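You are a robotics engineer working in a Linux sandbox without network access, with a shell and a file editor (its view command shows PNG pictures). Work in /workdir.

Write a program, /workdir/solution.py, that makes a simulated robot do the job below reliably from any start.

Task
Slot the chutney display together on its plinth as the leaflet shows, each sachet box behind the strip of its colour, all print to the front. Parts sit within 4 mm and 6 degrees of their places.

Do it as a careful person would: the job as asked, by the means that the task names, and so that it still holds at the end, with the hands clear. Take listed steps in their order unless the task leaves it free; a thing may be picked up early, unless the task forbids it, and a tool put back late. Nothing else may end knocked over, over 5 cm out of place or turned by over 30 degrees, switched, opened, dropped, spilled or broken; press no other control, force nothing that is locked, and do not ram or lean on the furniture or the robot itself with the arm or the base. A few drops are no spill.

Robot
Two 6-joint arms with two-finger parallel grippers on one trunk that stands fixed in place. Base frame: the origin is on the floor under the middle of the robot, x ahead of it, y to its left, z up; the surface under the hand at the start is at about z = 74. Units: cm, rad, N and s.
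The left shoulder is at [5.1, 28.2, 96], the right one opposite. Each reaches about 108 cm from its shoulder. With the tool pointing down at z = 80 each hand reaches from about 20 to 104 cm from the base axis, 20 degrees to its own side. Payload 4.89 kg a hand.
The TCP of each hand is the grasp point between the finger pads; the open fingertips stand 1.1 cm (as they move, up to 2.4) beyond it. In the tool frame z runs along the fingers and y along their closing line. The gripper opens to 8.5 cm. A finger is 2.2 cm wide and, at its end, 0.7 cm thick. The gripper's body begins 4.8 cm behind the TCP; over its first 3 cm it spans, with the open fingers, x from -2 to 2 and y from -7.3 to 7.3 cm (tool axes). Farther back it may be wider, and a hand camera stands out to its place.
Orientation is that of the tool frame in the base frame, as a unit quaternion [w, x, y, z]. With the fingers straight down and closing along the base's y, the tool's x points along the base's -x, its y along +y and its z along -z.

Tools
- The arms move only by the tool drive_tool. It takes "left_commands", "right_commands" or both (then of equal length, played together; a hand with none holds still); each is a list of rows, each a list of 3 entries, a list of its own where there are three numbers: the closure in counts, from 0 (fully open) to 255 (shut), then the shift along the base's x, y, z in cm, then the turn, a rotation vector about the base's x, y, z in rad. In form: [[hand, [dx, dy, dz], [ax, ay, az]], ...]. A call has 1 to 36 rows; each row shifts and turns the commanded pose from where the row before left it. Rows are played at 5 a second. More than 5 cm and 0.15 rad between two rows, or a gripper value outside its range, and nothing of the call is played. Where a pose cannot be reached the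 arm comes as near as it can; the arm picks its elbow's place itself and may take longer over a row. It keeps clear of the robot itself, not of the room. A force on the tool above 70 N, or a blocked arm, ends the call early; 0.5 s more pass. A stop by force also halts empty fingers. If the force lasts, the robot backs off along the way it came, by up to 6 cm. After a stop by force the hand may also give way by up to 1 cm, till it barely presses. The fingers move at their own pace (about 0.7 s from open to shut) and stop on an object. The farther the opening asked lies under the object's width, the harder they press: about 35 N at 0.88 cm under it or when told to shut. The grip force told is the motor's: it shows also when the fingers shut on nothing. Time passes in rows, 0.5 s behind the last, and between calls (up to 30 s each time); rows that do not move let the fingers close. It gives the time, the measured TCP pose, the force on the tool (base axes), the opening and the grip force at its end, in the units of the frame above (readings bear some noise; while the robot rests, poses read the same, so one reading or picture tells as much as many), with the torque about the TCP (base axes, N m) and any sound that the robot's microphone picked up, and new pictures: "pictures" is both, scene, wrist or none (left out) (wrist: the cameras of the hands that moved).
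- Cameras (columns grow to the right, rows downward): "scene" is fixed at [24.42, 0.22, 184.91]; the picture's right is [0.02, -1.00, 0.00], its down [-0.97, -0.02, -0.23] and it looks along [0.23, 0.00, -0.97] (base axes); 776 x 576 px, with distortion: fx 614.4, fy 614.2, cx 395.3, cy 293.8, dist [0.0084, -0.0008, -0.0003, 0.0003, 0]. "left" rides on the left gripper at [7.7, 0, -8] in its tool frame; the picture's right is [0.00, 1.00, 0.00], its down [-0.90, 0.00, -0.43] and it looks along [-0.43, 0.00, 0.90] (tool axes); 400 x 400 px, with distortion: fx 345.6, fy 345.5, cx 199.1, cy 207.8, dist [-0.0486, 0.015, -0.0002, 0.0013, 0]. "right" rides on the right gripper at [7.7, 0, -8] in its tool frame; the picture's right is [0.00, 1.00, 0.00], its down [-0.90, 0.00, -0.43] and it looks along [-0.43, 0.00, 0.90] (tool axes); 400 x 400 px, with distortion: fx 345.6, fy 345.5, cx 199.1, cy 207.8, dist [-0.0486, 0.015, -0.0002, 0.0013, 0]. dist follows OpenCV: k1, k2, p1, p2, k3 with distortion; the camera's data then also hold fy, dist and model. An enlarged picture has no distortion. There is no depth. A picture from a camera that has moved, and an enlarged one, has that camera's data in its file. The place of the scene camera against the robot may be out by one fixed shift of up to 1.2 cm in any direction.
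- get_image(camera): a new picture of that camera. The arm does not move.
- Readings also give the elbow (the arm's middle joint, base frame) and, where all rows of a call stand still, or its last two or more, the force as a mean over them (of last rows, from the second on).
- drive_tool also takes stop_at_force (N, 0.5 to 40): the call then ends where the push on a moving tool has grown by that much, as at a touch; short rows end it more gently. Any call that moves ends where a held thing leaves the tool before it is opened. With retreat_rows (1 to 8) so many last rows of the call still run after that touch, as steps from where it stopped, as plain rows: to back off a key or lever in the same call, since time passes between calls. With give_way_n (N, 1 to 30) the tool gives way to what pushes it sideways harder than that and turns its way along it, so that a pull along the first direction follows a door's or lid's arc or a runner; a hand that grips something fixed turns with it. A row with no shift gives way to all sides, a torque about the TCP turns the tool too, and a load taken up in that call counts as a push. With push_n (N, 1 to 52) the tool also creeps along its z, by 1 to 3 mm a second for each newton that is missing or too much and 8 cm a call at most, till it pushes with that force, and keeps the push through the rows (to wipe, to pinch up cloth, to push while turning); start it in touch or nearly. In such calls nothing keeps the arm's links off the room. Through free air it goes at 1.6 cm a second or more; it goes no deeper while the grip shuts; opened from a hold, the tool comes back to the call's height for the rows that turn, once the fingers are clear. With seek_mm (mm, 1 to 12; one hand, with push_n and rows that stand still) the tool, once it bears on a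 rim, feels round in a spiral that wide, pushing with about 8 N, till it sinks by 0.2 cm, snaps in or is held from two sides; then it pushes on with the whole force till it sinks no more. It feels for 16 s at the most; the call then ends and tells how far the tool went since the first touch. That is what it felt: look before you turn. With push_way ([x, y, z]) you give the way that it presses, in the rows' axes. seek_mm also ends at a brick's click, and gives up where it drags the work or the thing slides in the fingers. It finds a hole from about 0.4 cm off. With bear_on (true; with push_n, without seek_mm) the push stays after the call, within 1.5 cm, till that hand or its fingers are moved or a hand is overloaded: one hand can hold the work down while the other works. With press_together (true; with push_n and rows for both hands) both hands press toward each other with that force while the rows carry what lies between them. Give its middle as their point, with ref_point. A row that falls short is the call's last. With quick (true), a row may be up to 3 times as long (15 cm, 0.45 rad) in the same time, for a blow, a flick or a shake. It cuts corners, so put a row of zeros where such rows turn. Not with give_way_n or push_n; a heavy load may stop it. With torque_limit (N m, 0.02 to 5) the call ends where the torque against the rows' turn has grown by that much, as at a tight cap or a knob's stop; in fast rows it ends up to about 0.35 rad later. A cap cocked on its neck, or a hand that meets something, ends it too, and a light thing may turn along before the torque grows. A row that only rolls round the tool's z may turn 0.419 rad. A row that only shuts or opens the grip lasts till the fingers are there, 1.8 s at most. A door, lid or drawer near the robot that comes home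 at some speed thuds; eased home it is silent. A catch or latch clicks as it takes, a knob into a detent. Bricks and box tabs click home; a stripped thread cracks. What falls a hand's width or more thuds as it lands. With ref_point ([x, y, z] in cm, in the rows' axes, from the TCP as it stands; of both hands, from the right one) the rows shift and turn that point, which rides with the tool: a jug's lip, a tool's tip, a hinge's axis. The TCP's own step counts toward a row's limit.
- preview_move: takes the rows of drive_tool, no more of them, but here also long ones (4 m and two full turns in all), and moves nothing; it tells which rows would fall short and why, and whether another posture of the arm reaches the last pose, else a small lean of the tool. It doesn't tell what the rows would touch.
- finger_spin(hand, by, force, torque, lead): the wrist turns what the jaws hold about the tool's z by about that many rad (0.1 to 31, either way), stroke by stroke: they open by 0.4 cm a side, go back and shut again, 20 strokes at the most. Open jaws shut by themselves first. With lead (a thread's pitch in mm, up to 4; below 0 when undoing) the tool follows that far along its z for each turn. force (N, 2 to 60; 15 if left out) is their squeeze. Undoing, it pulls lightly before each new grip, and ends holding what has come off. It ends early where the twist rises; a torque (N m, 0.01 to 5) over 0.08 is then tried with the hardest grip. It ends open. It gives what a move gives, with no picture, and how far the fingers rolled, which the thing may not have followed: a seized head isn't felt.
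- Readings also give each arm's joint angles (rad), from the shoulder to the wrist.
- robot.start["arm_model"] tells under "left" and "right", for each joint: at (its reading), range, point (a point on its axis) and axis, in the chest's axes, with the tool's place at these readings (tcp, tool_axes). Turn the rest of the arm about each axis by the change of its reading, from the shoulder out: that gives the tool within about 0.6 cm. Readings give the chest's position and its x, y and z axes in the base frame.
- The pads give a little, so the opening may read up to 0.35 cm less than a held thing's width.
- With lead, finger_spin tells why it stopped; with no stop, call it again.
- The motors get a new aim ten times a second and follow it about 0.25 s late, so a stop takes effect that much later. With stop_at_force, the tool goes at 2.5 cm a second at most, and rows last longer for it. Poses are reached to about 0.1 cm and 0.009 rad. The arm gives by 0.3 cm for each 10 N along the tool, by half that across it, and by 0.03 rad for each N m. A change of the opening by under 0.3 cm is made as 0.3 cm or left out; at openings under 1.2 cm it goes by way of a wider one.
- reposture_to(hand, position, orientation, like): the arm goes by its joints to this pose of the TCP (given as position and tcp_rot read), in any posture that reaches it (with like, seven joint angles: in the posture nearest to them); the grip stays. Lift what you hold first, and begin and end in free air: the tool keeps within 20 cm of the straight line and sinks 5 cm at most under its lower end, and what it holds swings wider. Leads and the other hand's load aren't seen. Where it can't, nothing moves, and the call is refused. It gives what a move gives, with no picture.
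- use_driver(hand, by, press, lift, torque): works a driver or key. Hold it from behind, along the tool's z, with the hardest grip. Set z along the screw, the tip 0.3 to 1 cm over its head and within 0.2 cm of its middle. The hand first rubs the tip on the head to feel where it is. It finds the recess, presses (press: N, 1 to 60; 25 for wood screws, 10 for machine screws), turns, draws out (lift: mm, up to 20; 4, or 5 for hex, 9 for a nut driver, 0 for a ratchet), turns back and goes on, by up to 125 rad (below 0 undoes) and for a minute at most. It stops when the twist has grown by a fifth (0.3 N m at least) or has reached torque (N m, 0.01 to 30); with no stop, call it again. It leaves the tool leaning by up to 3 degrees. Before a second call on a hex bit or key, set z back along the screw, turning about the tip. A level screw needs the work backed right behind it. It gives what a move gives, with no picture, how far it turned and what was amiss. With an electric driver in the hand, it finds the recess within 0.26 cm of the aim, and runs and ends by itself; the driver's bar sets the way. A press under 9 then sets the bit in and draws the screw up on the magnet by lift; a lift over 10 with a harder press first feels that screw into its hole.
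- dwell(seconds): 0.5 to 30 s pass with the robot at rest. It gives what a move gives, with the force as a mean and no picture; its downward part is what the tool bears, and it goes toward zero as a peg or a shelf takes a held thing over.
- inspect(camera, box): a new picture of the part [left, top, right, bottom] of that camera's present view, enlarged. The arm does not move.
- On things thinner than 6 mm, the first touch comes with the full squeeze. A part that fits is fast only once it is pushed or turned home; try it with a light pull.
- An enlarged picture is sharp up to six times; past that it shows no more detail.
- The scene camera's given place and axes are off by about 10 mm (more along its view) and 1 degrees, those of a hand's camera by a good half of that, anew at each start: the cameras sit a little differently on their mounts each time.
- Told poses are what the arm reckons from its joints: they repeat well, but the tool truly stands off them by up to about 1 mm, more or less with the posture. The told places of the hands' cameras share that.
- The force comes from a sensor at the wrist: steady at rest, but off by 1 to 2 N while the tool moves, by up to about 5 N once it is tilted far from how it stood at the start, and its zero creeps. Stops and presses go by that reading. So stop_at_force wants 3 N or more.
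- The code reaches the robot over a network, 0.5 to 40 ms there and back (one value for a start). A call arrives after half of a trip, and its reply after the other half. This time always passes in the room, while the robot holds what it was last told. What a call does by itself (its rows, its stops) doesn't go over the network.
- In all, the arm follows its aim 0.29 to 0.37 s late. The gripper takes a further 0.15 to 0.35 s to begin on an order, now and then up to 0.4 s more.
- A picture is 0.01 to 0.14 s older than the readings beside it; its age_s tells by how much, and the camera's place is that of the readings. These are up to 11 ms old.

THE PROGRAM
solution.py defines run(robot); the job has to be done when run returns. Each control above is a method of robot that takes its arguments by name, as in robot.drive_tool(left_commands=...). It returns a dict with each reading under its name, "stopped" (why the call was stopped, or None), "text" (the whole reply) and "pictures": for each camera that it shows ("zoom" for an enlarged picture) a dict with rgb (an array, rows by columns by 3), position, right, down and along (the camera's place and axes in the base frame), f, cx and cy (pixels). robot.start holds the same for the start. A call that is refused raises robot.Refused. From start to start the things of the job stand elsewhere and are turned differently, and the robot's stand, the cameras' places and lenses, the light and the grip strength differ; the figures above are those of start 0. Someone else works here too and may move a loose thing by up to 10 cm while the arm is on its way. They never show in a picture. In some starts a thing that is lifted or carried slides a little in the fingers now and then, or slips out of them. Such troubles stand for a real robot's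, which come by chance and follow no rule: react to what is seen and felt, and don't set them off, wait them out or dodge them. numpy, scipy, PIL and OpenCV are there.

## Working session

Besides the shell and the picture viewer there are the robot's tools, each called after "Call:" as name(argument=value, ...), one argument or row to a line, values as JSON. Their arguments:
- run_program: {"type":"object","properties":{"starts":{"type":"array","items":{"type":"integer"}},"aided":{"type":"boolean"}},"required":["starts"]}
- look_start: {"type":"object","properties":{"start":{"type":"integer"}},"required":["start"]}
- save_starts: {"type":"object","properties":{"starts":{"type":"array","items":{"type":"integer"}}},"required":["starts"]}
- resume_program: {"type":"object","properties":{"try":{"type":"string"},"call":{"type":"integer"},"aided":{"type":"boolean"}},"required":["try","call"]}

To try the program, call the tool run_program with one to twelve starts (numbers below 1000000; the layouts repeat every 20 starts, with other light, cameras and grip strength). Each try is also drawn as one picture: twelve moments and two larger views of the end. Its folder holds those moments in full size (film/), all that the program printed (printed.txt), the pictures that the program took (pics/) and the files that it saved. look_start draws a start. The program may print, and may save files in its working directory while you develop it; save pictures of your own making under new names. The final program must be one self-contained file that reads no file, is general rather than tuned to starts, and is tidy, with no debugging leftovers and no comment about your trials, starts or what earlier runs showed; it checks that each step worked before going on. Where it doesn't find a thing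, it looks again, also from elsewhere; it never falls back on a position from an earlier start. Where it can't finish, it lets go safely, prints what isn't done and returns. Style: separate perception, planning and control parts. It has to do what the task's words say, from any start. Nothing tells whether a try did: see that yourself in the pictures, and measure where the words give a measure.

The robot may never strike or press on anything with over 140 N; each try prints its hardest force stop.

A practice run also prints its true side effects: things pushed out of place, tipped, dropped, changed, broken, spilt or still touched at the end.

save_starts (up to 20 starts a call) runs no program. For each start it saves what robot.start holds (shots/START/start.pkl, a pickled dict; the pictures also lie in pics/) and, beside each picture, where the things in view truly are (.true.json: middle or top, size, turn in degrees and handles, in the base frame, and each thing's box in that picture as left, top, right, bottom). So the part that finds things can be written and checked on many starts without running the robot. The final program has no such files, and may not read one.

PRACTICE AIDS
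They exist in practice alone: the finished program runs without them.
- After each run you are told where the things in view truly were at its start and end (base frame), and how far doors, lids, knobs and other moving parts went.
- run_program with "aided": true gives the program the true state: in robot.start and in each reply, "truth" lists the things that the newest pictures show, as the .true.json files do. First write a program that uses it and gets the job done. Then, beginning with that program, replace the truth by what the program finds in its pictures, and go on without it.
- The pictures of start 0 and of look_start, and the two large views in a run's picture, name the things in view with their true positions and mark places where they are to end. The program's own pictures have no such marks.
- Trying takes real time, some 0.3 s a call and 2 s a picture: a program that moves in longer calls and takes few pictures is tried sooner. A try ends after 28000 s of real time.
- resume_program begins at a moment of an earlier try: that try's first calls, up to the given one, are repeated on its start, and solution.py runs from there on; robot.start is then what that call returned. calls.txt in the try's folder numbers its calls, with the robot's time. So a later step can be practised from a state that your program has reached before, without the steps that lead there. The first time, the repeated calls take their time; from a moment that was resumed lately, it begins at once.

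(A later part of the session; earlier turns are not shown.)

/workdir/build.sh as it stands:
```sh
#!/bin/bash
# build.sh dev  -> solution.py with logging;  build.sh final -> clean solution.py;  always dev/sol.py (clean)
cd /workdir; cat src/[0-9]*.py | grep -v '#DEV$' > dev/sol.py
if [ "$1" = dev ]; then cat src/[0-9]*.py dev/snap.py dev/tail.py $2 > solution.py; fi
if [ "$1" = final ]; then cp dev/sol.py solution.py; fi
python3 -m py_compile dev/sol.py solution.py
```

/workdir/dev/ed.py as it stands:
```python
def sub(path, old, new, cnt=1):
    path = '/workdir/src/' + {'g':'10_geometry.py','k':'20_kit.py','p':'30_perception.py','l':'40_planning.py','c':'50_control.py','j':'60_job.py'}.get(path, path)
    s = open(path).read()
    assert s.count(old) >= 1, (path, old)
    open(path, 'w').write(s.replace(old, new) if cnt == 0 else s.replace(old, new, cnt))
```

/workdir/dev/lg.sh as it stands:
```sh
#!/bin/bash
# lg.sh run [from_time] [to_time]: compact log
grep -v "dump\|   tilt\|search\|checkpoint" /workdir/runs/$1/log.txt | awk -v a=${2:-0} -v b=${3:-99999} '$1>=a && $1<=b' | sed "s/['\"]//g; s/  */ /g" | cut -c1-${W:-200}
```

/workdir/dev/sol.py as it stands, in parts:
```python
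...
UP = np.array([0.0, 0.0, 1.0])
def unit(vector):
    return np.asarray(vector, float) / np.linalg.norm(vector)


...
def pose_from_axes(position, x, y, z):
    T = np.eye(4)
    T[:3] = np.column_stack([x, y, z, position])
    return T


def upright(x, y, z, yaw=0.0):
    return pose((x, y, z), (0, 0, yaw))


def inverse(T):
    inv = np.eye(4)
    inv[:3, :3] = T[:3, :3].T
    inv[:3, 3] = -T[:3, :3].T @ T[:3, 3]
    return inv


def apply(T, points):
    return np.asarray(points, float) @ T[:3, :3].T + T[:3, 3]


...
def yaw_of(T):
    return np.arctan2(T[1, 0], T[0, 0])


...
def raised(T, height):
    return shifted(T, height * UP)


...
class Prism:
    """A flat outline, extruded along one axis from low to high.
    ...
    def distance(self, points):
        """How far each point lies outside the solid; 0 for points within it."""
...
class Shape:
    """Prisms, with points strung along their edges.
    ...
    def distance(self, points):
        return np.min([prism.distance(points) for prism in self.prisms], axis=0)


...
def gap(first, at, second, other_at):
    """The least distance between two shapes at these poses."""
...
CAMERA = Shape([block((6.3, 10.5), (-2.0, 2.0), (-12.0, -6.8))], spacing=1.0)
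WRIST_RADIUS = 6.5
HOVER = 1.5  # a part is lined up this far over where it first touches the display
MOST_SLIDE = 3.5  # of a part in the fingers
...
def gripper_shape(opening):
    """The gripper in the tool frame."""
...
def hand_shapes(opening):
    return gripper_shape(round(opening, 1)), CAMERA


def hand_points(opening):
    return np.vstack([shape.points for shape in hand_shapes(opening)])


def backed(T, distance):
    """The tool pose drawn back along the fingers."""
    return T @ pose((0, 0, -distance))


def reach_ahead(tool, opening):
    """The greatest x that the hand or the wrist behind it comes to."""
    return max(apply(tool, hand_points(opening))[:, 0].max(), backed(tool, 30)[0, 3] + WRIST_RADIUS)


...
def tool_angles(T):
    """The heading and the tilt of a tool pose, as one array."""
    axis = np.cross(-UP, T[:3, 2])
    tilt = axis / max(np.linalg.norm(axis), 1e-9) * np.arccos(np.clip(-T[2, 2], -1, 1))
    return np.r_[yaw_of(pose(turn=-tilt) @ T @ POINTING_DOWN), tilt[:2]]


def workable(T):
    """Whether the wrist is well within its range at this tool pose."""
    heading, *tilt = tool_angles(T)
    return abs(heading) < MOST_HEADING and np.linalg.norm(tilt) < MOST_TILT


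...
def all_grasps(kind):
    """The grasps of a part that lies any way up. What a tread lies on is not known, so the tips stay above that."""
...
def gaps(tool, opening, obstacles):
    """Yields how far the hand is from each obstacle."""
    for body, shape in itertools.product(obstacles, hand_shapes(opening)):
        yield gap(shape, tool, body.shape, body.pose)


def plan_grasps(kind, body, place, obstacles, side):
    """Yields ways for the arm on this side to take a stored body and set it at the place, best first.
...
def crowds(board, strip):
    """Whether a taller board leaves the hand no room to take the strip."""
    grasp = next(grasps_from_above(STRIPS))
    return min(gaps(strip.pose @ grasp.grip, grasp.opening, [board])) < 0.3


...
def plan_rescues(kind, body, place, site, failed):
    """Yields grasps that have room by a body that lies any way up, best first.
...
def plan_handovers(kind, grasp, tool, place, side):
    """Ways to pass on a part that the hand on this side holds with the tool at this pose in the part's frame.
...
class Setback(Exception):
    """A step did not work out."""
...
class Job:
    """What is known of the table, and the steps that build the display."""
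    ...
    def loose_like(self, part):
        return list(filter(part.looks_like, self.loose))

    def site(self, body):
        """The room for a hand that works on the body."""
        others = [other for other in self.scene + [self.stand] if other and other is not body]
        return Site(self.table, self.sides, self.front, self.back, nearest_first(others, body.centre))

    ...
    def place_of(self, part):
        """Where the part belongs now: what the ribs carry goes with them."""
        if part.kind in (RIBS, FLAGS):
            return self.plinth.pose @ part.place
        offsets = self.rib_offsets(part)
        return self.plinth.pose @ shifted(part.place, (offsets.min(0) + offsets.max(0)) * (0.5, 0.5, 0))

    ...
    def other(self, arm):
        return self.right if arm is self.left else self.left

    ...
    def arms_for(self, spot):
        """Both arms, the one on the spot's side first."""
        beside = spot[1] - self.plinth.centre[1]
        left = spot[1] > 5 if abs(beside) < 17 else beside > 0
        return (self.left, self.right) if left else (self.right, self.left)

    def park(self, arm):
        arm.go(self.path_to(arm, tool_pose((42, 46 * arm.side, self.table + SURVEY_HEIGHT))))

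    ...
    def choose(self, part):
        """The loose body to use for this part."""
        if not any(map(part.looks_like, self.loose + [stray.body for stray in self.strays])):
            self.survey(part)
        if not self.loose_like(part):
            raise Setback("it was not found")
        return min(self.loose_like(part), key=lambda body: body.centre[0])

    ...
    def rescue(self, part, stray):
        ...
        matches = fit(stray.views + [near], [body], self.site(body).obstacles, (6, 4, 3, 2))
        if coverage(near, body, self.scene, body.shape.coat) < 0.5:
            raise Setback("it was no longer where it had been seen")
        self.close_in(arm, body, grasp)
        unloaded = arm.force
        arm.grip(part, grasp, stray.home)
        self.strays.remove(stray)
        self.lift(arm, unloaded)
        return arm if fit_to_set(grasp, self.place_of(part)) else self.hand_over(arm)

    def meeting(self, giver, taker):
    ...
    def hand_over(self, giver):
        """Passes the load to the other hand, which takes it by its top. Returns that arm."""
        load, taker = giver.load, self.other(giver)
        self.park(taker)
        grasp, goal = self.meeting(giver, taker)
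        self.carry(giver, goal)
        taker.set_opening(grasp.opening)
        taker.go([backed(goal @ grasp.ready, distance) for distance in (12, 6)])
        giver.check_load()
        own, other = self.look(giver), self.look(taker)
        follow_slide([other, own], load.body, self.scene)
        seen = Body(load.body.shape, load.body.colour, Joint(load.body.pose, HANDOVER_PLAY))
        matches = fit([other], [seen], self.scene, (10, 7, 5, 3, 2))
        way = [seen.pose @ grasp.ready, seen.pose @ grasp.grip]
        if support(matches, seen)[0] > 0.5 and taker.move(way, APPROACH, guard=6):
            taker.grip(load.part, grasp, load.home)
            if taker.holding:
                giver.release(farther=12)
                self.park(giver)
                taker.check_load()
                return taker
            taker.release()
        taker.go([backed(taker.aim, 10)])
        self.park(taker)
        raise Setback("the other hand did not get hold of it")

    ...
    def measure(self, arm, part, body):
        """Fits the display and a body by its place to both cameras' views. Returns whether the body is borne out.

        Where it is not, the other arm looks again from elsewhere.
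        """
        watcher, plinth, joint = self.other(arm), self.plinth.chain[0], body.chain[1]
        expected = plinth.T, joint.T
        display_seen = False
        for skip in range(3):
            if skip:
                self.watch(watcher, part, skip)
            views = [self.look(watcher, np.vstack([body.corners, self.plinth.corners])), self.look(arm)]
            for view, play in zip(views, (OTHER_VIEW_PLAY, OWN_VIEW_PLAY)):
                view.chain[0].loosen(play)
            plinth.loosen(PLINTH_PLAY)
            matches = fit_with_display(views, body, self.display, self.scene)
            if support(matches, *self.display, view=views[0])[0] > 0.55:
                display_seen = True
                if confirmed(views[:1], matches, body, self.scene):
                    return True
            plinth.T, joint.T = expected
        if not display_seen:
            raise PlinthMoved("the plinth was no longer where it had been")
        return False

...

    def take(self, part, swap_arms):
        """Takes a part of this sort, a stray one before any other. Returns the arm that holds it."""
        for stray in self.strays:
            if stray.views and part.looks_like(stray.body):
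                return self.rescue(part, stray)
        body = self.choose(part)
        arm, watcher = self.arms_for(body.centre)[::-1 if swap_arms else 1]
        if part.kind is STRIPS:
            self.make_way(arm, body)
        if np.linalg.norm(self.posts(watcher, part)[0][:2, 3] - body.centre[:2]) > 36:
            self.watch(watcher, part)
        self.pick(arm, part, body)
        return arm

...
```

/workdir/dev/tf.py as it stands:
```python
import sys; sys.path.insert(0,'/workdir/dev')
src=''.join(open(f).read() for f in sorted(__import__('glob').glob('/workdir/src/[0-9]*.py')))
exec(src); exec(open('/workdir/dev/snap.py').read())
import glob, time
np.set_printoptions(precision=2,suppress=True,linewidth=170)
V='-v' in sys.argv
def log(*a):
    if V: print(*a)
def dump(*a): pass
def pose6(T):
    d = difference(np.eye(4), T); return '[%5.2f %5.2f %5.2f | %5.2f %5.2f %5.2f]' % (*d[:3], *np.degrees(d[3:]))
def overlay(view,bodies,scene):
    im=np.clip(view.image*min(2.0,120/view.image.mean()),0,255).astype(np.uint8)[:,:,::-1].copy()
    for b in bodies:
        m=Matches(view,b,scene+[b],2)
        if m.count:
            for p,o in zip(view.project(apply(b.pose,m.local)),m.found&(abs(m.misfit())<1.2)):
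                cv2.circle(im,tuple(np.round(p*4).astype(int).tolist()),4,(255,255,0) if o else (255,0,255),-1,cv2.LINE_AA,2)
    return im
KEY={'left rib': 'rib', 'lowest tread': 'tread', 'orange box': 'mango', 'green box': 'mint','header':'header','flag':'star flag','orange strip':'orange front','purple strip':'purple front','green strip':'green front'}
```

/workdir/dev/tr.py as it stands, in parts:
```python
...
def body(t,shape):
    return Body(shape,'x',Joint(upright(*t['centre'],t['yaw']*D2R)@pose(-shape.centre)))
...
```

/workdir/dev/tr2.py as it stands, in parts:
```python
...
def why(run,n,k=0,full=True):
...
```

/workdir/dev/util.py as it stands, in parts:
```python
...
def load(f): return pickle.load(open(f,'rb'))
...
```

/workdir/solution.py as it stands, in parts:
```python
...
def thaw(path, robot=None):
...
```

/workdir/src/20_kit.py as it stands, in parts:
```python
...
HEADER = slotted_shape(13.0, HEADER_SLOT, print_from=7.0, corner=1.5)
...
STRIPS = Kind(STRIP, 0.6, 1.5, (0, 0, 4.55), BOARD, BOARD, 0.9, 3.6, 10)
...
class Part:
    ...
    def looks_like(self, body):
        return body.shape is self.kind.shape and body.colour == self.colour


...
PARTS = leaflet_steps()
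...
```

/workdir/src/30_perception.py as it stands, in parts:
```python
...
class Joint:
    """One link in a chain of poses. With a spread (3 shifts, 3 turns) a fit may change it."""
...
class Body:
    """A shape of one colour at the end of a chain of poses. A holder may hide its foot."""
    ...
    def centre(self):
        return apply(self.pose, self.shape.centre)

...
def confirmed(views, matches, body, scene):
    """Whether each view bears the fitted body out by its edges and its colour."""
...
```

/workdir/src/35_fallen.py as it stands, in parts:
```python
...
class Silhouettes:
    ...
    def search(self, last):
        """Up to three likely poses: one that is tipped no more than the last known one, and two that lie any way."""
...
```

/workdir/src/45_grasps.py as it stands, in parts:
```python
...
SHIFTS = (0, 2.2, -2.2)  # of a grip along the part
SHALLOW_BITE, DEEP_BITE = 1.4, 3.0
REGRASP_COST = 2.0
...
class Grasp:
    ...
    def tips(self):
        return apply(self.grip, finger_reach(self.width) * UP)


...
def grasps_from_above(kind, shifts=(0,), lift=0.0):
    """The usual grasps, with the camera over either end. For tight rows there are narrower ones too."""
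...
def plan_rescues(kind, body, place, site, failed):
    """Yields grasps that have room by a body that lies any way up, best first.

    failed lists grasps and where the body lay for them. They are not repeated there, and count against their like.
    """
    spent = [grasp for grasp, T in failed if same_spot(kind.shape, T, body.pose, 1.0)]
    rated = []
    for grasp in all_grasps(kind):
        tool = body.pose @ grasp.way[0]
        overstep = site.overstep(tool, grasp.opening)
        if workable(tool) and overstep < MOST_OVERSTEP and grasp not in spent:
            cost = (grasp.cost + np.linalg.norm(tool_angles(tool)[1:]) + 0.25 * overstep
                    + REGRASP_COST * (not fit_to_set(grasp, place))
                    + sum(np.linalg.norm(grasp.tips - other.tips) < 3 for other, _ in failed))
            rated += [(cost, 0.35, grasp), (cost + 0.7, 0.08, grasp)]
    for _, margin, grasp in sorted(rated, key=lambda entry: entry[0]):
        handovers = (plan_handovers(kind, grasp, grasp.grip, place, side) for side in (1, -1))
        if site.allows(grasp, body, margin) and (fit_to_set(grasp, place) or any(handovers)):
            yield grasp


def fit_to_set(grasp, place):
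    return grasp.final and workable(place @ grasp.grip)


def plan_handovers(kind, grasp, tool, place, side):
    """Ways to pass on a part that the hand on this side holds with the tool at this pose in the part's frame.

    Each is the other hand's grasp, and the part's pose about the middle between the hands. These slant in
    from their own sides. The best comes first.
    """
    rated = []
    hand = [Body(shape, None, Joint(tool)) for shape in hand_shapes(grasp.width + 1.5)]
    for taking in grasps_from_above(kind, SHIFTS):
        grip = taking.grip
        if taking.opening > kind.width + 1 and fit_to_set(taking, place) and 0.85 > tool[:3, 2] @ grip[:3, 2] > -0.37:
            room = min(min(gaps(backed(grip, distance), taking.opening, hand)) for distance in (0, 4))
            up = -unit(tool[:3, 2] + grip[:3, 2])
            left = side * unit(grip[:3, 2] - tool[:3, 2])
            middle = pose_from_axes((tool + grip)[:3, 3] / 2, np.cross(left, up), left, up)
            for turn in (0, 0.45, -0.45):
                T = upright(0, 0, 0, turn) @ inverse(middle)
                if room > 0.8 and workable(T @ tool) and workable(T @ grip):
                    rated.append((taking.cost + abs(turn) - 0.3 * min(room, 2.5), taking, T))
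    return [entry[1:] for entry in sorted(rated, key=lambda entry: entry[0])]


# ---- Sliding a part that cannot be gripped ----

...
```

```bash
cd /workdir && cat > /tmp/a.py <<'E'
import sys
exec(open('/workdir/dev/tr2.py').read().split("if __name__")[0])
job=why('056_start16',130)
st=job.strays[0]
ims=[overlay(v,[st.body,job.stand],job.scene) for v in st.views[1:4]]
cv2.imwrite('/tmp/a.png',cv2.resize(np.hstack(ims),None,fx=1.3,fy=1.3))
print(job.sides,job.front,job.back,job.plinth.centre,job.stand.centre)
E
python3 /tmp/a.py
```

```text
== 056_start16 130 middle rib [58.57 15.36 76.69] normal [0.   0.01 1.  ] back 86.9 low 2.44
  shoves []
(np.float64(-53.146016608222986), np.float64(37.93614718966735)) 40.34947310611969 86.86984892989682 [60.17 -5.87 75.16] [55.9  23.52 74.91]
```

View /tmp/a.png

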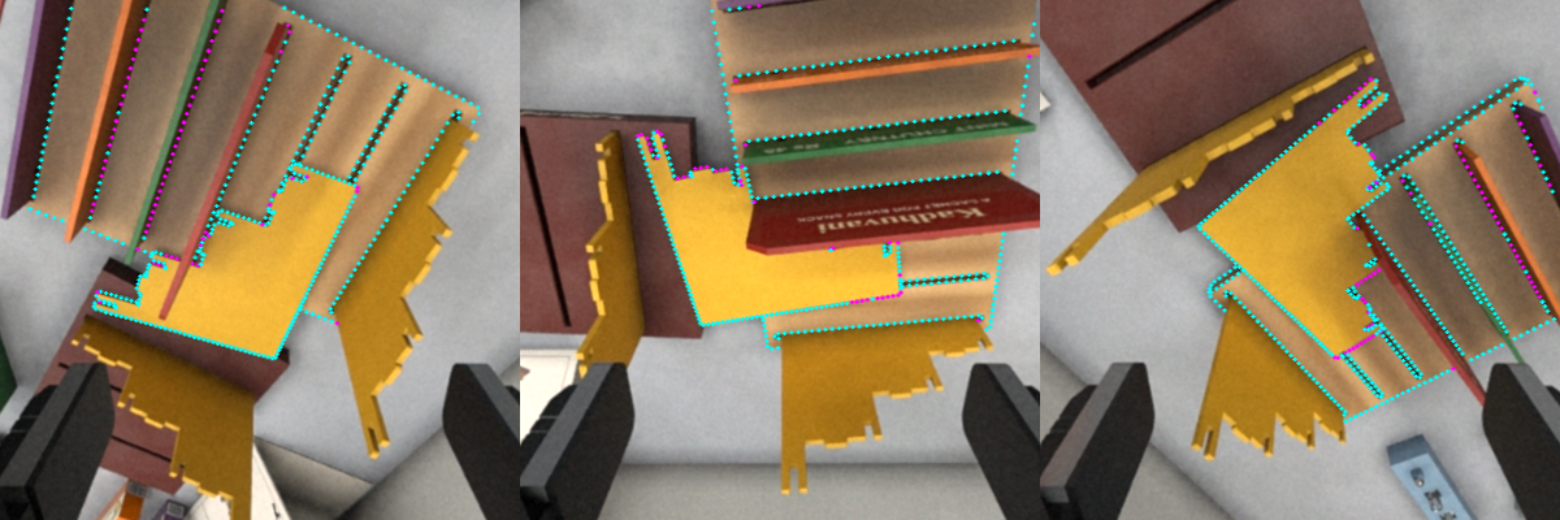

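```bash
cd /workdir && W=170 dev/lg.sh 056_start3 1200 9999 | grep -v "preview\|silhou\|support\|display\|guess\| at \|stand" | head -40
```

```text
 1207 LOCATED header red [43.59 26.15 76.16] yaw -76.2 tilt 89.9 ERR rel [-0.1 0.06 0.01] yaw -0.3 tilt 90 plinth [-0.06 -0.06 -0.05]
 1218 shove [-5.54 -1.36 0. ] False [51.75 28.15 78.45] True
 1250 pushed [-5.52 -1.35 -0.05] [ 1.2 -1. 0.2]
 1272 LOCATED header red [39.28 25.07 76.16] yaw -76.6 tilt 89.9 ERR rel [-0.02 0.04 -0.09] yaw 0.3 tilt 90 plinth [-0.06 -0.06 -0.05]
 1298 grasp red [39.26 25.17 76.16] yaw -76.6 tilt 90.0 opening 2.6 width 0.5 [ 9.1 0. 11. ] False 7 [13.34 52.54 12.48]
 1300 left stopped: stopped in row 5 (left hand): the force on the tool changed by as much [37.91, 11.46, 79.17] [1.4, -0.6, -0.7] 2.59
 1300 SETBACK header the fingers touched something on their way in
 1332 LOCATED header red [39.26 25.07 76.15] yaw -76.6 tilt 90.0 ERR rel [-0.02 0.02 -0.1 ] yaw 0.3 tilt 90 plinth [-0.06 -0.06 -0.05]
 1341 shove [4.09 0.97 0. ] False [31.09 23.12 77.6 ] True
 1372 pushed [4.1 1.05 0.03] [ 0.9 -0.8 -0.6]
 1400 LOCATED header red [42.77 25.79 76.17] yaw -77.7 tilt 89.9 ERR rel [-0.04 0.03 -0.09] yaw 0.2 tilt 90 plinth [-0.06 -0.06 -0.05]
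 1409 shove [-4.1 -0.89 0. ] False [50.98 27.58 78.46] True
 1439 pushed [-4.1 -0.95 0.03] [ 1.7 -1. -0.4]
 1460 LOCATED header red [39.9 25.17 76.15] yaw -77.8 tilt 90.0 ERR rel [-0.02 0.06 -0.1 ] yaw 0.1 tilt 90 plinth [-0.06 -0.06 -0.05]
 1486 grasp red [40.06 25.21 76.16] yaw -77.8 tilt 89.8 opening 2.6 width 0.5 [-9.1 0. 8.7] False 7 [ 12.27 -52.77 -11.3 ]
 1501 gripped 0.0 28.8 [ 3.3 -0.9 2.2]
 1501 SETBACK header it slipped out of the fingers
 1529 LOCATED header red [40.07 24.8 76.13] yaw -78.2 tilt 90.1 ERR rel [-0.05 0.04 -0.12] yaw -0.3 tilt 90 plinth [-0.06 -0.06 -0.05]
 1555 grasp red [40.09 24.89 76.16] yaw -78.2 tilt 90.0 opening 2.6 width 0.5 [ 9.1 0. 11. ] False 7 [11.76 52.85 11.01]
 1558 left stopped: stopped in row 4 (left hand): the force on the tool changed by as much [38.33, 11.0, 79.19] [1.7, -0.5, -1.2] 2.59
 1558 SETBACK header the fingers touched something on their way in
 1589 LOCATED header red [40.08 24.81 76.15] yaw -78.2 tilt 90.0 ERR rel [-0.06 0.05 -0.1 ] yaw -0.3 tilt 90 plinth [-0.06 -0.06 -0.05]
 1598 shove [2.3 3.51 0. ] False [33.52 14.79 77.61] True
 1631 pushed [2.31 3.52 0.03] [ 1. -0.2 -0.2]
 1660 LOCATED header red [41.42 25.95 76.16] yaw -69.6 tilt 89.9 ERR rel [ 0.01 0.08 -0.09] yaw 0.4 tilt 90 plinth [-0.06 -0.06 -0.05]
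 1685 grasp red [41.44 25.95 76.16] yaw -69.6 tilt 89.8 opening 2.6 width 0.5 [ 4.5 0. 11.6] True 7 [-69.57 18.72 -50.47]
 1694 gripped 0.53 35.1 [0.5 0.1 0.4]
 1697 lifted True [-0.3 -0.3 -1.4] 0.53
 1697 carry header [15 22 22 26 26 26 25 25 25 25 25 25 25 25 25 25 25]
 1698 left stopped: stopped in row 5 (left hand): the held thing left the tool; the comman [39.94, 19.68, 101.21] [-0.1, -0.3, 0.4] 0.0
 1698 SETBACK header it slipped out of the fingers
 1720 LOCATED header red [35.58 23.5 75.79] yaw -69.8 tilt 105.8 ERR rel [-0.05 0.05 0.04] yaw 0.1 tilt 105 plinth [-0.06 -0.06 -0.05]
 1746 grasp red [35.62 23.59 75.75] yaw -69.8 tilt 104.7 opening 2.6 width 0.5 [9.1 0. 8.7] False 7 [28.25 49.48 7.75]
 1761 gripped 0.0 30.8 [ 1.4 0. -1.8]
 1761 SETBACK header it slipped out of the fingers
 1789 LOCATED header None None
 1819 LOCATED header None None
 1841 LOCATED header None None
 1865 LOCATED header None None
 1897 LOCATED header None None
```

```bash
cd /workdir && grep "checkpoint" runs/056_start3/log.txt | awk '$1>1190 && $1<1600' | tr '\n' ';'; ls runs/056_start3/film; grep -n "stopped in row 5" runs/056_start3/calls.txt | head -3; cat > /tmp/a.py <<'E'
exec(open('/workdir/dev/tf.py').read())
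import re
n=[int(l.split()[2]) for l in open('/workdir/runs/056_start3/log.txt') if 'checkpoint' in l and int(l.split()[0])==1300][0]
job=thaw('/workdir/runs/056_start3/c%04d.pkl'%n)
arm=job.left; T=arm.pose
print(pose6(T), arm.readings['left_elbow'], arm.readings['left_joint angles'], job.table, job.plinth.centre, np.degrees(yaw_of(job.plinth.pose)))
for d in (0,-0.5,-1):
  T=backed(arm.pose,d)
  print(d,[(b.colour,np.round(list(gaps(T,2.6,[b])),1).tolist()) for b in job.scene+[job.stand] if min(gaps(T,2.6,[b]))<5], apply(T,hand_points(2.6))[:,2].min()-job.table)
print(backed(arm.pose,20)[:3,3],backed(arm.pose,30)[:3,3])
E
python3 /tmp/a.py
```

```text
 1300    checkpoint 851 setback; 1312    checkpoint 853 header; 1501    checkpoint 1056 setback; 1510    checkpoint 1059 header; 1558    checkpoint 1104 setback; 1570    checkpoint 1106 header;00_0s.png
01_56s.png
02_118s.png
03_203s.png
04_328s.png
05_503s.png
06_821s.png
07_1017s.png
08_1260s.png
09_1555s.png
10_1921s.png
11_2292s.png
[37.91 11.46 79.17 | 17.97 -154.41 -78.51] [25.4, 24.09, 129.3] [0.719, 0.67, 0.0, 1.714, 1.545, 2.061, 1.175] 73.90016561184534 [54.14  2.34 75.15] -81.90947602865941
0 [('maroon', [1.7, 3.4]), ('gold', [2.5, 5.4]), ('gold', [1.6, 5.1]), ('cream', [1.5, 11.8]), ('orange', [0.6, 10.9]), ('green', [5.9, 4.8]), ('orange', [1.7, 4.5]), ('red', [1.4, 9.5])] 2.165461781328389
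-0.5 [('maroon', [1.6, 3.4]), ('gold', [2.5, 5.3]), ('gold', [1.6, 5.2]), ('cream', [1.5, 11.8]), ('orange', [0.6, 10.9]), ('green', [5.9, 4.9]), ('orange', [1.7, 4.6]), ('red', [1.0, 9.1])] 1.8707814467720851
-1 [('maroon', [1.4, 3.3]), ('gold', [2.3, 5.3]), ('gold', [1.6, 5.3]), ('cream', [1.5, 11.8]), ('orange', [0.6, 10.9]), ('green', [5.9, 5.0]), ('orange', [1.7, 4.7]), ('red', [0.5, 8.7])] 1.576101112215781
[41.57 -4.28 90.96] [ 43.4  -12.14  96.85]
```

View /workdir/runs/056_start3/film/09_1555s.png

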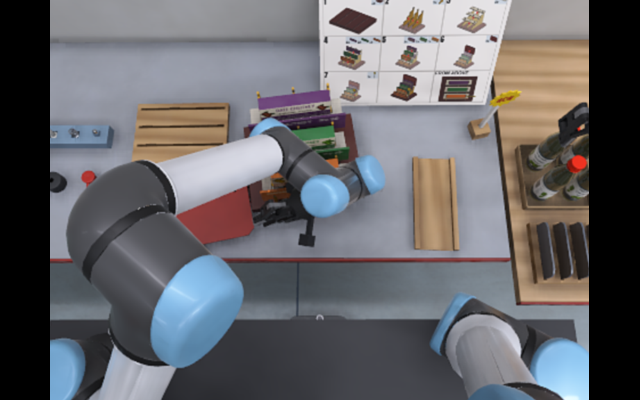

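```bash
cd /workdir && cat > /tmp/a.py <<'E'
exec(open('/workdir/dev/tf.py').read())
import re,os
for f in sorted(glob.glob('/workdir/runs/0[45]*/log.txt')):
    L=open(f).read().split('\n'); d=os.path.dirname(f)
    for i,l in enumerate(L):
        if 'SETBACK' in l and 'touched something' in l:
            try: job=thaw(d+'/c%04d.pkl'%int([x for x in L[i:i+4] if 'checkpoint' in x][0].split()[2]))
            except Exception as e: continue
            name=[x for x in L[max(0,i-3):i] if 'stopped' in x]
            if not name: continue
            arm=getattr(job,name[0].split()[1]); T=arm.pose; best=[]
            for b in job.scene+[getattr(job,'stand',None)]:
                if b is None: continue
                P=apply(inverse(T)@b.pose,b.shape.points); dd=np.min([s.distance(P) for s in hand_shapes(arm.width)],axis=0)
                best.append((round(dd.min(),1),b.colour,P[dd.argmin()].round(1).tolist()))
            print(d[14:],l.split()[0],'tilt %.0f'%np.degrees(np.linalg.norm(tool_angles(T)[1:])),'low %.1f'%(apply(T,hand_points(arm.width))[:,2].min()-job.table),sorted(best)[:2])
E
python3 /tmp/a.py | sed 's/np.float64//g'| cut -c1-200
```

```text
049_start15 980 tilt 55 low 0.6 [((0.3), 'red', [0.2, -1.0, 1.5]), ((0.7), 'gold', [-4.4, -2.0, -7.1])]
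049_start15 1041 tilt 55 low 2.3 [((1.2), 'orange', [-5.0, -1.1, -7.4]), ((1.3), 'maroon', [-3.1, -4.6, -1.5])]
049_start15 1100 tilt 55 low 2.3 [((1.2), 'orange', [-5.0, -1.0, -7.3]), ((1.3), 'maroon', [-3.1, -4.5, -1.3])]
049_start15 1159 tilt 55 low 2.3 [((1.2), 'orange', [-4.9, -1.1, -7.3]), ((1.3), 'maroon', [-3.1, -4.5, -1.4])]
049_start15 1218 tilt 55 low 2.3 [((1.2), 'orange', [-5.0, -1.1, -7.4]), ((1.3), 'maroon', [-3.2, -4.6, -1.4])]
049_start15 1278 tilt 54 low 2.2 [((1.3), 'maroon', [-3.2, -4.6, -1.6]), ((1.3), 'orange', [-5.0, -0.8, -7.2])]
049_start15 1338 tilt 55 low 0.7 [((0.3), 'red', [-0.8, -1.0, 1.7]), ((0.7), 'gold', [-4.3, -2.1, -6.9])]
051_start15 1041 tilt 54 low 2.2 [((1.1), 'orange', [-4.9, -1.2, -7.5]), ((1.2), 'maroon', [-3.1, -4.6, -1.6])]
051_start15 1103 tilt 45 low 0.8 [((0.2), 'red', [-0.7, -1.4, 1.5]), ((0.8), 'gold', [-4.1, -3.6, -6.8])]
052_start10 1547 tilt 35 low 1.4 [((0.2), 'red', [-0.7, 1.7, 2.3]), ((2.2), 'wood', [3.3, 1.4, 2.4])]
052_start10 1719 tilt 45 low 1.9 [((0.6), 'red', [0.8, 1.0, 2.7]), ((2.1), 'wood', [3.1, 1.6, 2.8])]
052_start10 1836 tilt 55 low 0.8 [((0.2), 'red', [-1.1, 1.2, 1.8]), ((1.7), 'wood', [3.5, 2.9, -0.8])]
055_start10 2022 tilt 44 low 0.7 [((0.2), 'red', [-0.7, -1.3, 1.4]), ((0.3), 'orange', [-4.1, -4.1, -10.8])]
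055_start10 2138 tilt 55 low 2.2 [((0.6), 'orange', [-4.4, -4.2, -12.0]), ((1.0), 'gold', [-4.1, -5.3, -9.4])]
056_start3 1300 tilt 54 low 2.2 [((0.6), 'orange', [-4.3, -4.5, -12.1]), ((1.4), 'red', [0.3, -0.7, 3.7])]
056_start3 1558 tilt 54 low 2.2 [((0.5), 'orange', [-4.3, -4.4, -12.0]), ((1.2), 'gold', [-4.1, -5.5, -9.4])]
```

```bash
cd /workdir && cp -r src /tmp/src_before_wrist && python3 - <<'E'
import sys; sys.path.insert(0,'/workdir/dev')
from ed import sub
sub('l','''WRIST_RADIUS = 6.5
''','''WRIST_RADIUS = 6.0
WRIST = Shape([Prism([(WRIST_RADIUS * np.cos(k * np.pi / 6), WRIST_RADIUS * np.sin(k * np.pi / 6)) for k in range(12)],
                     2, -30, -7.2)], spacing=1.0)
''')
sub('l','return gripper_shape(round(opening, 1)), CAMERA','return gripper_shape(round(opening, 1)), CAMERA, WRIST')
sub('l','''    return max(apply(tool, hand_points(opening))[:, 0].max(), backed(tool, 30)[0, 3] + WRIST_RADIUS)''','''    return max(apply(tool, hand_points(opening))[:, 0].max(), backed(tool, 30)[0, 3] + WRIST_RADIUS + 0.5)''')
sub('j','''    def take(self, part, swap_arms):
        """Takes a part of this sort, a stray one before any other. Returns the arm that holds it."""
        for stray in self.strays:
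            if stray.views and part.looks_like(stray.body):
''','''    def can_wait(self, stray, part):
        """Whether a stray that gives trouble can be left for later, as another can go into the part's place."""
        way = [raised(self.place_of(part), height) for height in (0, 3, 6)]
        return (self.setbacks > 1 and self.loose_like(part)
                and all(gap(part.kind.shape, T, stray.body.shape, stray.body.pose) > 0.5 for T in way))

    def take(self, part, swap_arms):
        """Takes a part of this sort, a stray one first. Returns the arm that holds it."""
        for stray in self.strays:
            if stray.views and part.looks_like(stray.body) and not self.can_wait(stray, part):
''')
sub('j','''                if confirmed(views[:1], matches, body, self.scene):
                    return True
''','''                if confirmed(views[:1], matches, body, self.scene):
                    if min(agrees(views[:1], body, self.scene) for agrees in (print_agrees, label_agrees)) < -0.5:
                        raise Setback("its print was the wrong way round")
                    return True
''')
E
cat > /tmp/a.py <<'E'
exec(open('/workdir/dev/tf.py').read())
import os
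new=hand_shapes; old=lambda o: new(o)[:2]
seen=set(); n=0
for f in sorted(glob.glob('/workdir/runs/0[345]*/log.txt'))[::-1]:
    d=os.path.dirname(f); s=int(d.split('start')[1])%20
    for l in open(f):
        if 'checkpoint' in l and 'setback' not in l:
            w=l.split(); name=' '.join(w[3:])
            if (s,name) in seen or not os.path.exists(d+'/c%04d.pkl'%int(w[2])): continue
            try: job=thaw(d+'/c%04d.pkl'%int(w[2])); part=[p for p in PARTS if p.name==name][0]; job.__dict__.setdefault('strays',[])
            except Exception as e: continue
            if not job.loose_like(part) or job.strays: continue
            seen.add((s,name)); body=job.choose(part); arm=job.arms_for(body.centre)[0]; r=[]
            for hand_shapes in (old,new):
                g=next(plan_grasps(part.kind,body,job.place_of(part),[b for b in job.scene if b is not body],arm.side),None)
                r.append(g and (np.round(g.way[0],2).tolist(),g.opening))
                if part.kind is STRIPS: r[-1]=(r[-1],[crowds(b,body) for b in job.loose if b.shape is HEADER])
            n+=1
            if r[0]!=r[1]: print(s,name,r)
print(n,len({s for s,_ in seen}))
E
time python3 /tmp/a.py | cut -c1-330 | tail
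```

```text
251 19
real	0m27.029s
user	0m27.916s
sys	0m0.484s
```

```bash
cd /workdir && python3 - <<'E'
import glob,re
for f in sorted(glob.glob('runs/0[45]*/log.txt')):
    L=[l for l in open(f).read().split('\n') if not re.search('preview|dump|support',l)]
    for i,l in enumerate(L):
        m=re.search(r'grasp (\w+) (\[.*?\]) yaw (\S+) tilt (\S+) opening (\S+) width \S+ (\[.*?\]) (\w+) 7 (\[.*\])',l)
        if m:
            nxt=' '.join(L[i+1:i+4]); r='touch' if 'touched' in nxt else re.search(r'gripped (\S+)',nxt).group(1) if 'gripped' in nxt else '?'
            if r!='touch': print(f[5:16],l.split()[0],m.group(1),'z',m.group(2).split()[-1].strip(']') or m.group(2).split()[-2],'tilt',m.group(4),'op',m.group(5),re.sub(' +',' ',m.group(6)),r,'SLIP' if 'SETBACK' in ' '.join(L[i+1:i+7]) else '')
E
```

```text
048_start4/ 550 red z 79.23 tilt 61.7 op 2.0 [-0. 0. 11.6] 0.48 
049_start13 1050 red z 76.11 tilt 90.0 op 2.6 [ 9.1 0. 11. ] 0.51 
049_start18 534 orange z 75.58 tilt 90.0 op 2.6 [-2.2 0. 4.6] 0.61 
051_start15 1161 red z 76.14 tilt 90.1 op 3.9 [ 9.1 0. 11. ] 0.0 SLIP
051_start15 1232 red z 76.15 tilt 90.0 op 2.6 [ 9.1 0. 11. ] 0.5 
052_start10 523 orange z 75.66 tilt 88.2 op 3.1 [-2.2 0. 4.6] 0.64 SLIP
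052_start10 587 orange z 75.56 tilt 88.9 op 3.1 [-2.2 0. 4.6] 0.59 
052_start10 1293 red z 76.2 tilt 90.1 op 3.9 [-9.1 0. 11. ] 0.0 SLIP
052_start10 1362 red z 76.2 tilt 90.1 op 3.9 [-9.1 0. 11. ] 0.0 SLIP
052_start10 2085 red z 76.19 tilt 90.2 op 3.9 [-9.1 0. 8.7] 0.0 SLIP
053_start0/ 165 gold z 79.41 tilt 89.8 op 6.2 [-0.9 0. 9.45] 0.96 SLIP
054_start6/ 229 gold z 84.27 tilt 31.4 op 2.0 [-2.2 0. 8.95] 0.53 
055_start10 1613 red z 76.2 tilt 90.1 op 3.1 [-9.1 0. 11. ] 0.0 SLIP
055_start10 1681 red z 76.21 tilt 90.1 op 3.1 [-9.1 0. 11. ] 0.0 SLIP
055_start10 2195 red z 76.2 tilt 90.1 op 2.6 [9.1 0. 2. ] 0.53 
056_start11 164 gold z 81.9 tilt 62.4 op 3.2 [-6.9 0. 4.95] 0.64 
056_start3/ 1098 red z 76.16 tilt 90.0 op 2.6 [ 9.1 0. 11. ] 0.53 SLIP
056_start3/ 1164 red z 76.15 tilt 90.0 op 2.6 [-9.1 0. 11. ] 0.0 SLIP
056_start3/ 1486 red z 76.16 tilt 89.8 op 2.6 [-9.1 0. 8.7] 0.0 SLIP
056_start3/ 1685 red z 76.16 tilt 89.8 op 2.6 [ 4.5 0. 11.6] 0.53 SLIP
056_start3/ 1746 red z 75.75 tilt 104.7 op 2.6 [9.1 0. 8.7] 0.0 SLIP
056_start8/ 1220 red z 76.15 tilt 91.4 op 2.3 [-9.1 0. 4.3] 0.52 
```

```bash
cd /workdir && W=150 dev/lg.sh 056_start3 1090 1182 | grep -v "preview\|silhou\|support\|display\|guess\| at \|stand" | head -20; W=150 dev/lg.sh 049_start13 1040 1100 | grep -v "preview\|silhou\|support\|display\|guess\| at \|stand" | head -9; grep -h "left the tool" runs/056_*/log.txt | cut -c1-140
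```

```text
 1098 grasp red [42.97 29.77 76.16] yaw -89.9 tilt 90.0 opening 2.6 width 0.5 [ 9.1 0. 11. ] False 7 [ 0.09 54.02 0.13]
 1111 gripped 0.53 35.1 [ 0.9 -1. -1.6]
 1113 lifted True [ 0.4 1. -0.7] 0.53
 1113 handover [0. 0. 9.7] [ 46. 4.1 106.32] [-90. 45. -0.] [ 90. -45. -0.]
 1113 carry header [ 9 9 9 9 8 8 8 8 8 8 11 12 16 17 17 17 21 20 20 20 21 21 25]
 1114 left stopped: stopped in row 6 (left hand): the held thing left the tool; the comman [40.0, 19.6, 100.54] [0.4, -0.7, -1.2] 0.0
 1114 SETBACK header it slipped out of the fingers
 1138 LOCATED header red [43.06 28.15 76.15] yaw -72.7 tilt 89.9 ERR rel [-0.09 0.13 0. ] yaw 0.2 tilt 90 plinth [-0.06 -0.06 -0.05]
 1164 grasp red [42.99 28.06 76.15] yaw -72.7 tilt 90.0 opening 2.6 width 0.5 [-9.1 0. 11. ] False 7 [ 17.37 -51.63 -16.09]
 1179 gripped 0.0 30.6 [ 2.6 -0.8 2. ]
 1179 SETBACK header it slipped out of the fingers
 1050 grasp red [49.42 27.14 76.11] yaw -103.1 tilt 90.0 opening 2.6 width 0.5 [ 9.1 0. 11. ] False 7 [-13.12 53.46 -12.49]
 1062 gripped 0.51 26.9 [-1.4 -0.1 1.2]
 1065 lifted True [ 0. 0.1 -0.7] 0.51
 1065 handover [0. 0. 9.7] [ 46. 4.1 106.29] [-90. 45. -0.] [ 90. -45. -0.]
 1065 carry header [ 9 9 9 9 8 8 8 8 8 8 8 12 15 16 17 17 17 17 17 17 17 17 17 25]
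 1079 slide [-0.89 0.03 0.79 | 0.45 1.16 -0.81] seen [ 0.13 0.03 -0.35 | 0.23 -0.45 0.06] 0.93/101 ERR rel [-0.22 -0.02 -0.81] yaw -0.6 tilt 46 plinth
 1088 gripped 0.51 27.2 [ 2.6 2.5 -0.3]
 1100 carry header [24 23 24 24 24 24 25 25 25 25 25 25 26 26 27 27 26 26 25 25 25 25 25 25 25 25 25 25 25 25]
  314 left stopped: stopped in row 8 (left hand): the held thing left the tool; the comman [88.01, 38.11, 91.78] [-0.6, 0.1, 0.6] 0.0
 1114 left stopped: stopped in row 6 (left hand): the held thing left the tool; the comman [40.0, 19.6, 100.54] [0.4, -0.7, -1.2] 0.0
 1698 left stopped: stopped in row 5 (left hand): the held thing left the tool; the comman [39.94, 19.68, 101.21] [-0.1, -0.3, 0.4] 0.0
  658 left stopped: stopped in row 11 (left hand): the held thing left the tool; the comma [55.6, 8.08, 92.69] [-0.2, 1.1, 1.4] 5.51
  968 right stopped: stopped in row 7 (right hand): the held thing left the tool; the comma [49.04, -0.48, 96.16] [0.5, -0.8, -0.3] 2.39
```

```bash
cd /workdir && cat > /tmp/a.py <<'E'
exec(open('/workdir/dev/tf.py').read())
new=hand_shapes; old=lambda o: new(o)[:2]
rng=np.random.default_rng(0)
for name in ('left rib','lowest tread','orange strip','orange box','header','flag'):
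    part=[p for p in PARTS if p.name==name][0]; place=upright(58,0,74,-np.pi/2)@part.place
    G=[g for g in all_grasps(part.kind) if not g.final and len(g.way)==1]
    G=[G[i] for i in rng.permutation(len(G))[:40]]
    r=[]
    for hand_shapes in (old,new):
        t=time.time(); r.append((sum(any(plan_handovers(part.kind,g,g.grip,place,s) for s in (1,-1)) for g in G),round(time.time()-t,1)))
    print(name,len(G),r)
E
python3 /tmp/a.py; grep checkpoint runs/056_start11/log.txt | awk '$1>840 && $1<900' | tr '\n' ';'
```

```text
left rib 40 [(19, 0.6), (18, 0.9)]
lowest tread 40 [(33, 1.7), (33, 2.7)]
orange strip 40 [(24, 0.8), (24, 1.5)]
orange box 40 [(8, 1.2), (5, 2.2)]
header 40 [(17, 1.1), (17, 1.8)]
flag 36 [(36, 0.4), (36, 0.6)]
  862    checkpoint 546 setback;  867    checkpoint 548 orange box;
```

```bash
cd /workdir && cat > /tmp/a.py <<'E'
exec(open('/workdir/dev/tf.py').read())
import os
real=plan_handovers
for f in sorted(glob.glob('/workdir/runs/04[89]*/log.txt')+glob.glob('/workdir/runs/05*/log.txt')):
    L=open(f).read().split('\n'); d=os.path.dirname(f); seen=[]
    for i,l in enumerate(L):
        if 'SETBACK' in l and ('cannot be gripped' in l or 'touched' in l):
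            try: job=thaw(d+'/c%04d.pkl'%int([x for x in L[i:i+4] if 'checkpoint' in x][0].split()[2]))
            except Exception as e: continue
            job.__dict__.setdefault('front',job.plinth.centre[0]-16)
            for st in job.strays:
                if not st.views or any(np.linalg.norm(st.body.centre-c)<2 for c in seen): continue
                seen.append(st.body.centre); r=[]
                for plan_handovers in (real,lambda *a:[1]):
                    g=next(plan_rescues(st.part.kind,st.body,job.place_of(st.part),job.site(st.body),[]),None)
                    r.append(g and ('%s n%d c%.1f'%(g.tips,len(g.way),g.cost)))
                print(d[14:],l.split()[0],st.part.name,st.body.centre,r)
E
time python3 /tmp/a.py 2>&1 | sed 's/  */ /g' | cut -c1-170 | tail -30
```

```text
049_start15 980 header [51.61 21.61 76.15] [None, '[ 7. 0. 11.6] n7 c2.8']
049_start18 488 orange strip [50.95 19.05 75.68] [None, None]
051_start15 1041 header [51.63 21.65 76.15] [None, '[ 7. 0. 11.6] n7 c2.8']
052_start0 408 left rib [75.27 20.36 78.85] [None, None]
052_start10 1547 header [74.08 28.55 76.19] [None, None]
052_start17 312 left rib [79.77 23.95 74.21] [None, None]
052_start17 312 left rib [56.43 34.84 83.94] ['[ 3.3 0. 11.6] n1 c0.0', '[ 3.3 0. 11.6] n1 c0.0']
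052_start6 271 middle rib [54.21 10.86 83.84] [None, '[-7. 0. 4.95] n7 c2.3']
055_start10 1415 header [75.47 24.8 76.2 ] [None, None]
055_start10 2022 header [55.04 28.51 76.2 ] [None, None]
055_start10 2138 header [52.02 28.95 76.2 ] ['[9.1 0. 2. ] n7 c2.9', '[9.1 0. 2. ] n7 c2.9']
056_start16 187 middle rib [58.57 15.36 76.69] [None, None]
056_start3 1300 header [39.26 25.17 76.16] ['[-0. 0. 11.6] n7 c2.6', '[-0. 0. 11.6] n7 c2.6']
real	0m14.811s
user	0m15.452s
sys	0m0.237s
```

```bash
cd /workdir && python3 - <<'E'
import sys; sys.path.insert(0,'/workdir/dev')
from ed import sub
s=open('src/45_grasps.py').read()
a=s.index('def plan_handovers'); b=s.index('# ---- Sliding')
s=s[:a]+'''def at_an_angle(first, second):
    """Whether two hands that point these ways can meet, each slanting in from its own side."""
    return -0.37 < first @ second < 0.85


def regrasps(grasp, place):
    """How often a part that is held so has to change hands before it can be set at the place."""
    return 0 if fit_to_set(grasp, place) else 1 if at_an_angle(grasp.grip[:3, 2], -UP) else 2


def plan_passes(grasp, tool, takings, side):
    """Ways to pass on a part that the hand on this side holds with the tool at this pose in the part's frame.

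    Each is one of the takings, for the other hand, and the part's pose about the middle between the hands.
    The best comes first.
    """
    rated = []
    hand = [Body(shape, None, Joint(tool)) for shape in hand_shapes(grasp.width + 1.5)]
    for taking in takings:
        grip = taking.grip
        if taking.opening > taking.width + 1 and at_an_angle(tool[:3, 2], grip[:3, 2]):
            room = min(min(gaps(backed(grip, distance), taking.opening, hand)) for distance in (0, 4))
            up = -unit(tool[:3, 2] + grip[:3, 2])
            left = side * unit(grip[:3, 2] - tool[:3, 2])
            middle = pose_from_axes((tool + grip)[:3, 3] / 2, np.cross(left, up), left, up)
            for turn in (0, 0.45, -0.45):
                T = upright(0, 0, 0, turn) @ inverse(middle)
                if room > 0.8 and workable(T @ tool) and workable(T @ grip):
                    rated.append((taking.cost + abs(turn) - 0.3 * min(room, 2.5), taking, T))
    return [entry[1:] for entry in sorted(rated, key=lambda entry: entry[0])]


def plan_handovers(kind, grasp, tool, place, side):
    """The passes by which the other hand takes a part by its top or, failing that, by an end to pass it back."""
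    tops = [top for top in grasps_from_above(kind, SHIFTS) if fit_to_set(top, place)]
    ends = (end for end in all_grasps(kind) if len(end.way) == 1 and abs(end.grip[0, 2]) > 0.99
            and end.depth == DEEP_BITE and end.opening > end.width + 1.5 and plan_passes(end, end.grip, tops, -side))
    return plan_passes(grasp, tool, tops, side) or plan_passes(grasp, tool, ends, side)


'''+s[b:]
open('src/45_grasps.py','w').write(s)
sub('45_grasps.py','+ REGRASP_COST * (not fit_to_set(grasp, place))','+ REGRASP_COST * regrasps(grasp, place)')
sub('j','''        return arm if fit_to_set(grasp, self.place_of(part)) else self.hand_over(arm)
''','''        while not fit_to_set(arm.load.grasp, self.place_of(part)):
            arm = self.hand_over(arm)
        return arm
''')
sub('j','"""Passes the load to the other hand, which takes it by its top. Returns that arm."""','"""Passes the load to the other hand. Returns that arm."""')
E
cat > /tmp/b.py <<'E'
exec(open('/workdir/dev/tf.py').read())
rng=np.random.default_rng(0)
for name in ('left rib','lowest tread','orange strip','orange box','header','flag'):
    part=[p for p in PARTS if p.name==name][0]; place=upright(58,0,74,-np.pi/2)@part.place
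    G=[g for g in all_grasps(part.kind) if not g.final and len(g.way)==1]
    G=[G[i] for i in rng.permutation(len(G))[:20]]
    t=time.time(); P=[plan_handovers(part.kind,g,g.grip,place,1) for g in G]
    print(name,sum(map(bool,P)),round(time.time()-t,1),{tuple(p[0][0].tips.round(1).tolist()) for p in P if p and not p[0][0].final})
E
python3 /tmp/b.py | cut -c1-220
```

```text
left rib 17 8.7 {(-6.9, 0.0, 4.9), (-6.9, 0.0, 0.4), (6.9, 0.0, 14.0), (6.9, 0.0, 9.5), (-0.9, 0.0, 9.4)}
lowest tread 18 1.9 {(7.0, -0.0, 0.2)}
orange strip 17 3.6 {(-7.5, 0.0, 3.0), (7.5, 0.0, 3.0), (-7.5, 0.0, 5.2)}
orange box 15 12.2 {(4.5, 0.0, 0.6), (-4.5, 0.0, 0.6), (4.5, 0.0, 2.8), (4.5, 0.0, 5.0), (-4.5, 0.0, 2.8)}
header 19 10.5 {(-7.5, 0.0, 4.3), (7.5, 0.0, 6.5), (-7.5, 0.0, 6.5), (7.5, 0.0, 11.0), (7.5, 0.0, 4.3)}
flag 20 0.3 set()
```

```bash
cd /workdir && cat > dev/exp_two.py <<'E'
_take = Job.take
_FORCE = ['middle rib', 'middle tread', 'orange strip', 'green box', 'header']
def _take2(self, part, swap):
    arm = _take(self, part, swap)
    if part.name in _FORCE:
        _FORCE.remove(part.name); arm.load.grasp = replace(arm.load.grasp, final=False)
        self.park(self.other(arm))
        while not fit_to_set(arm.load.grasp, self.place_of(part)): arm = self.hand_over(arm)
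    return arm
Job.take = _take2
E
./build.sh dev dev/exp_two.py
```

```text
(no output)
```

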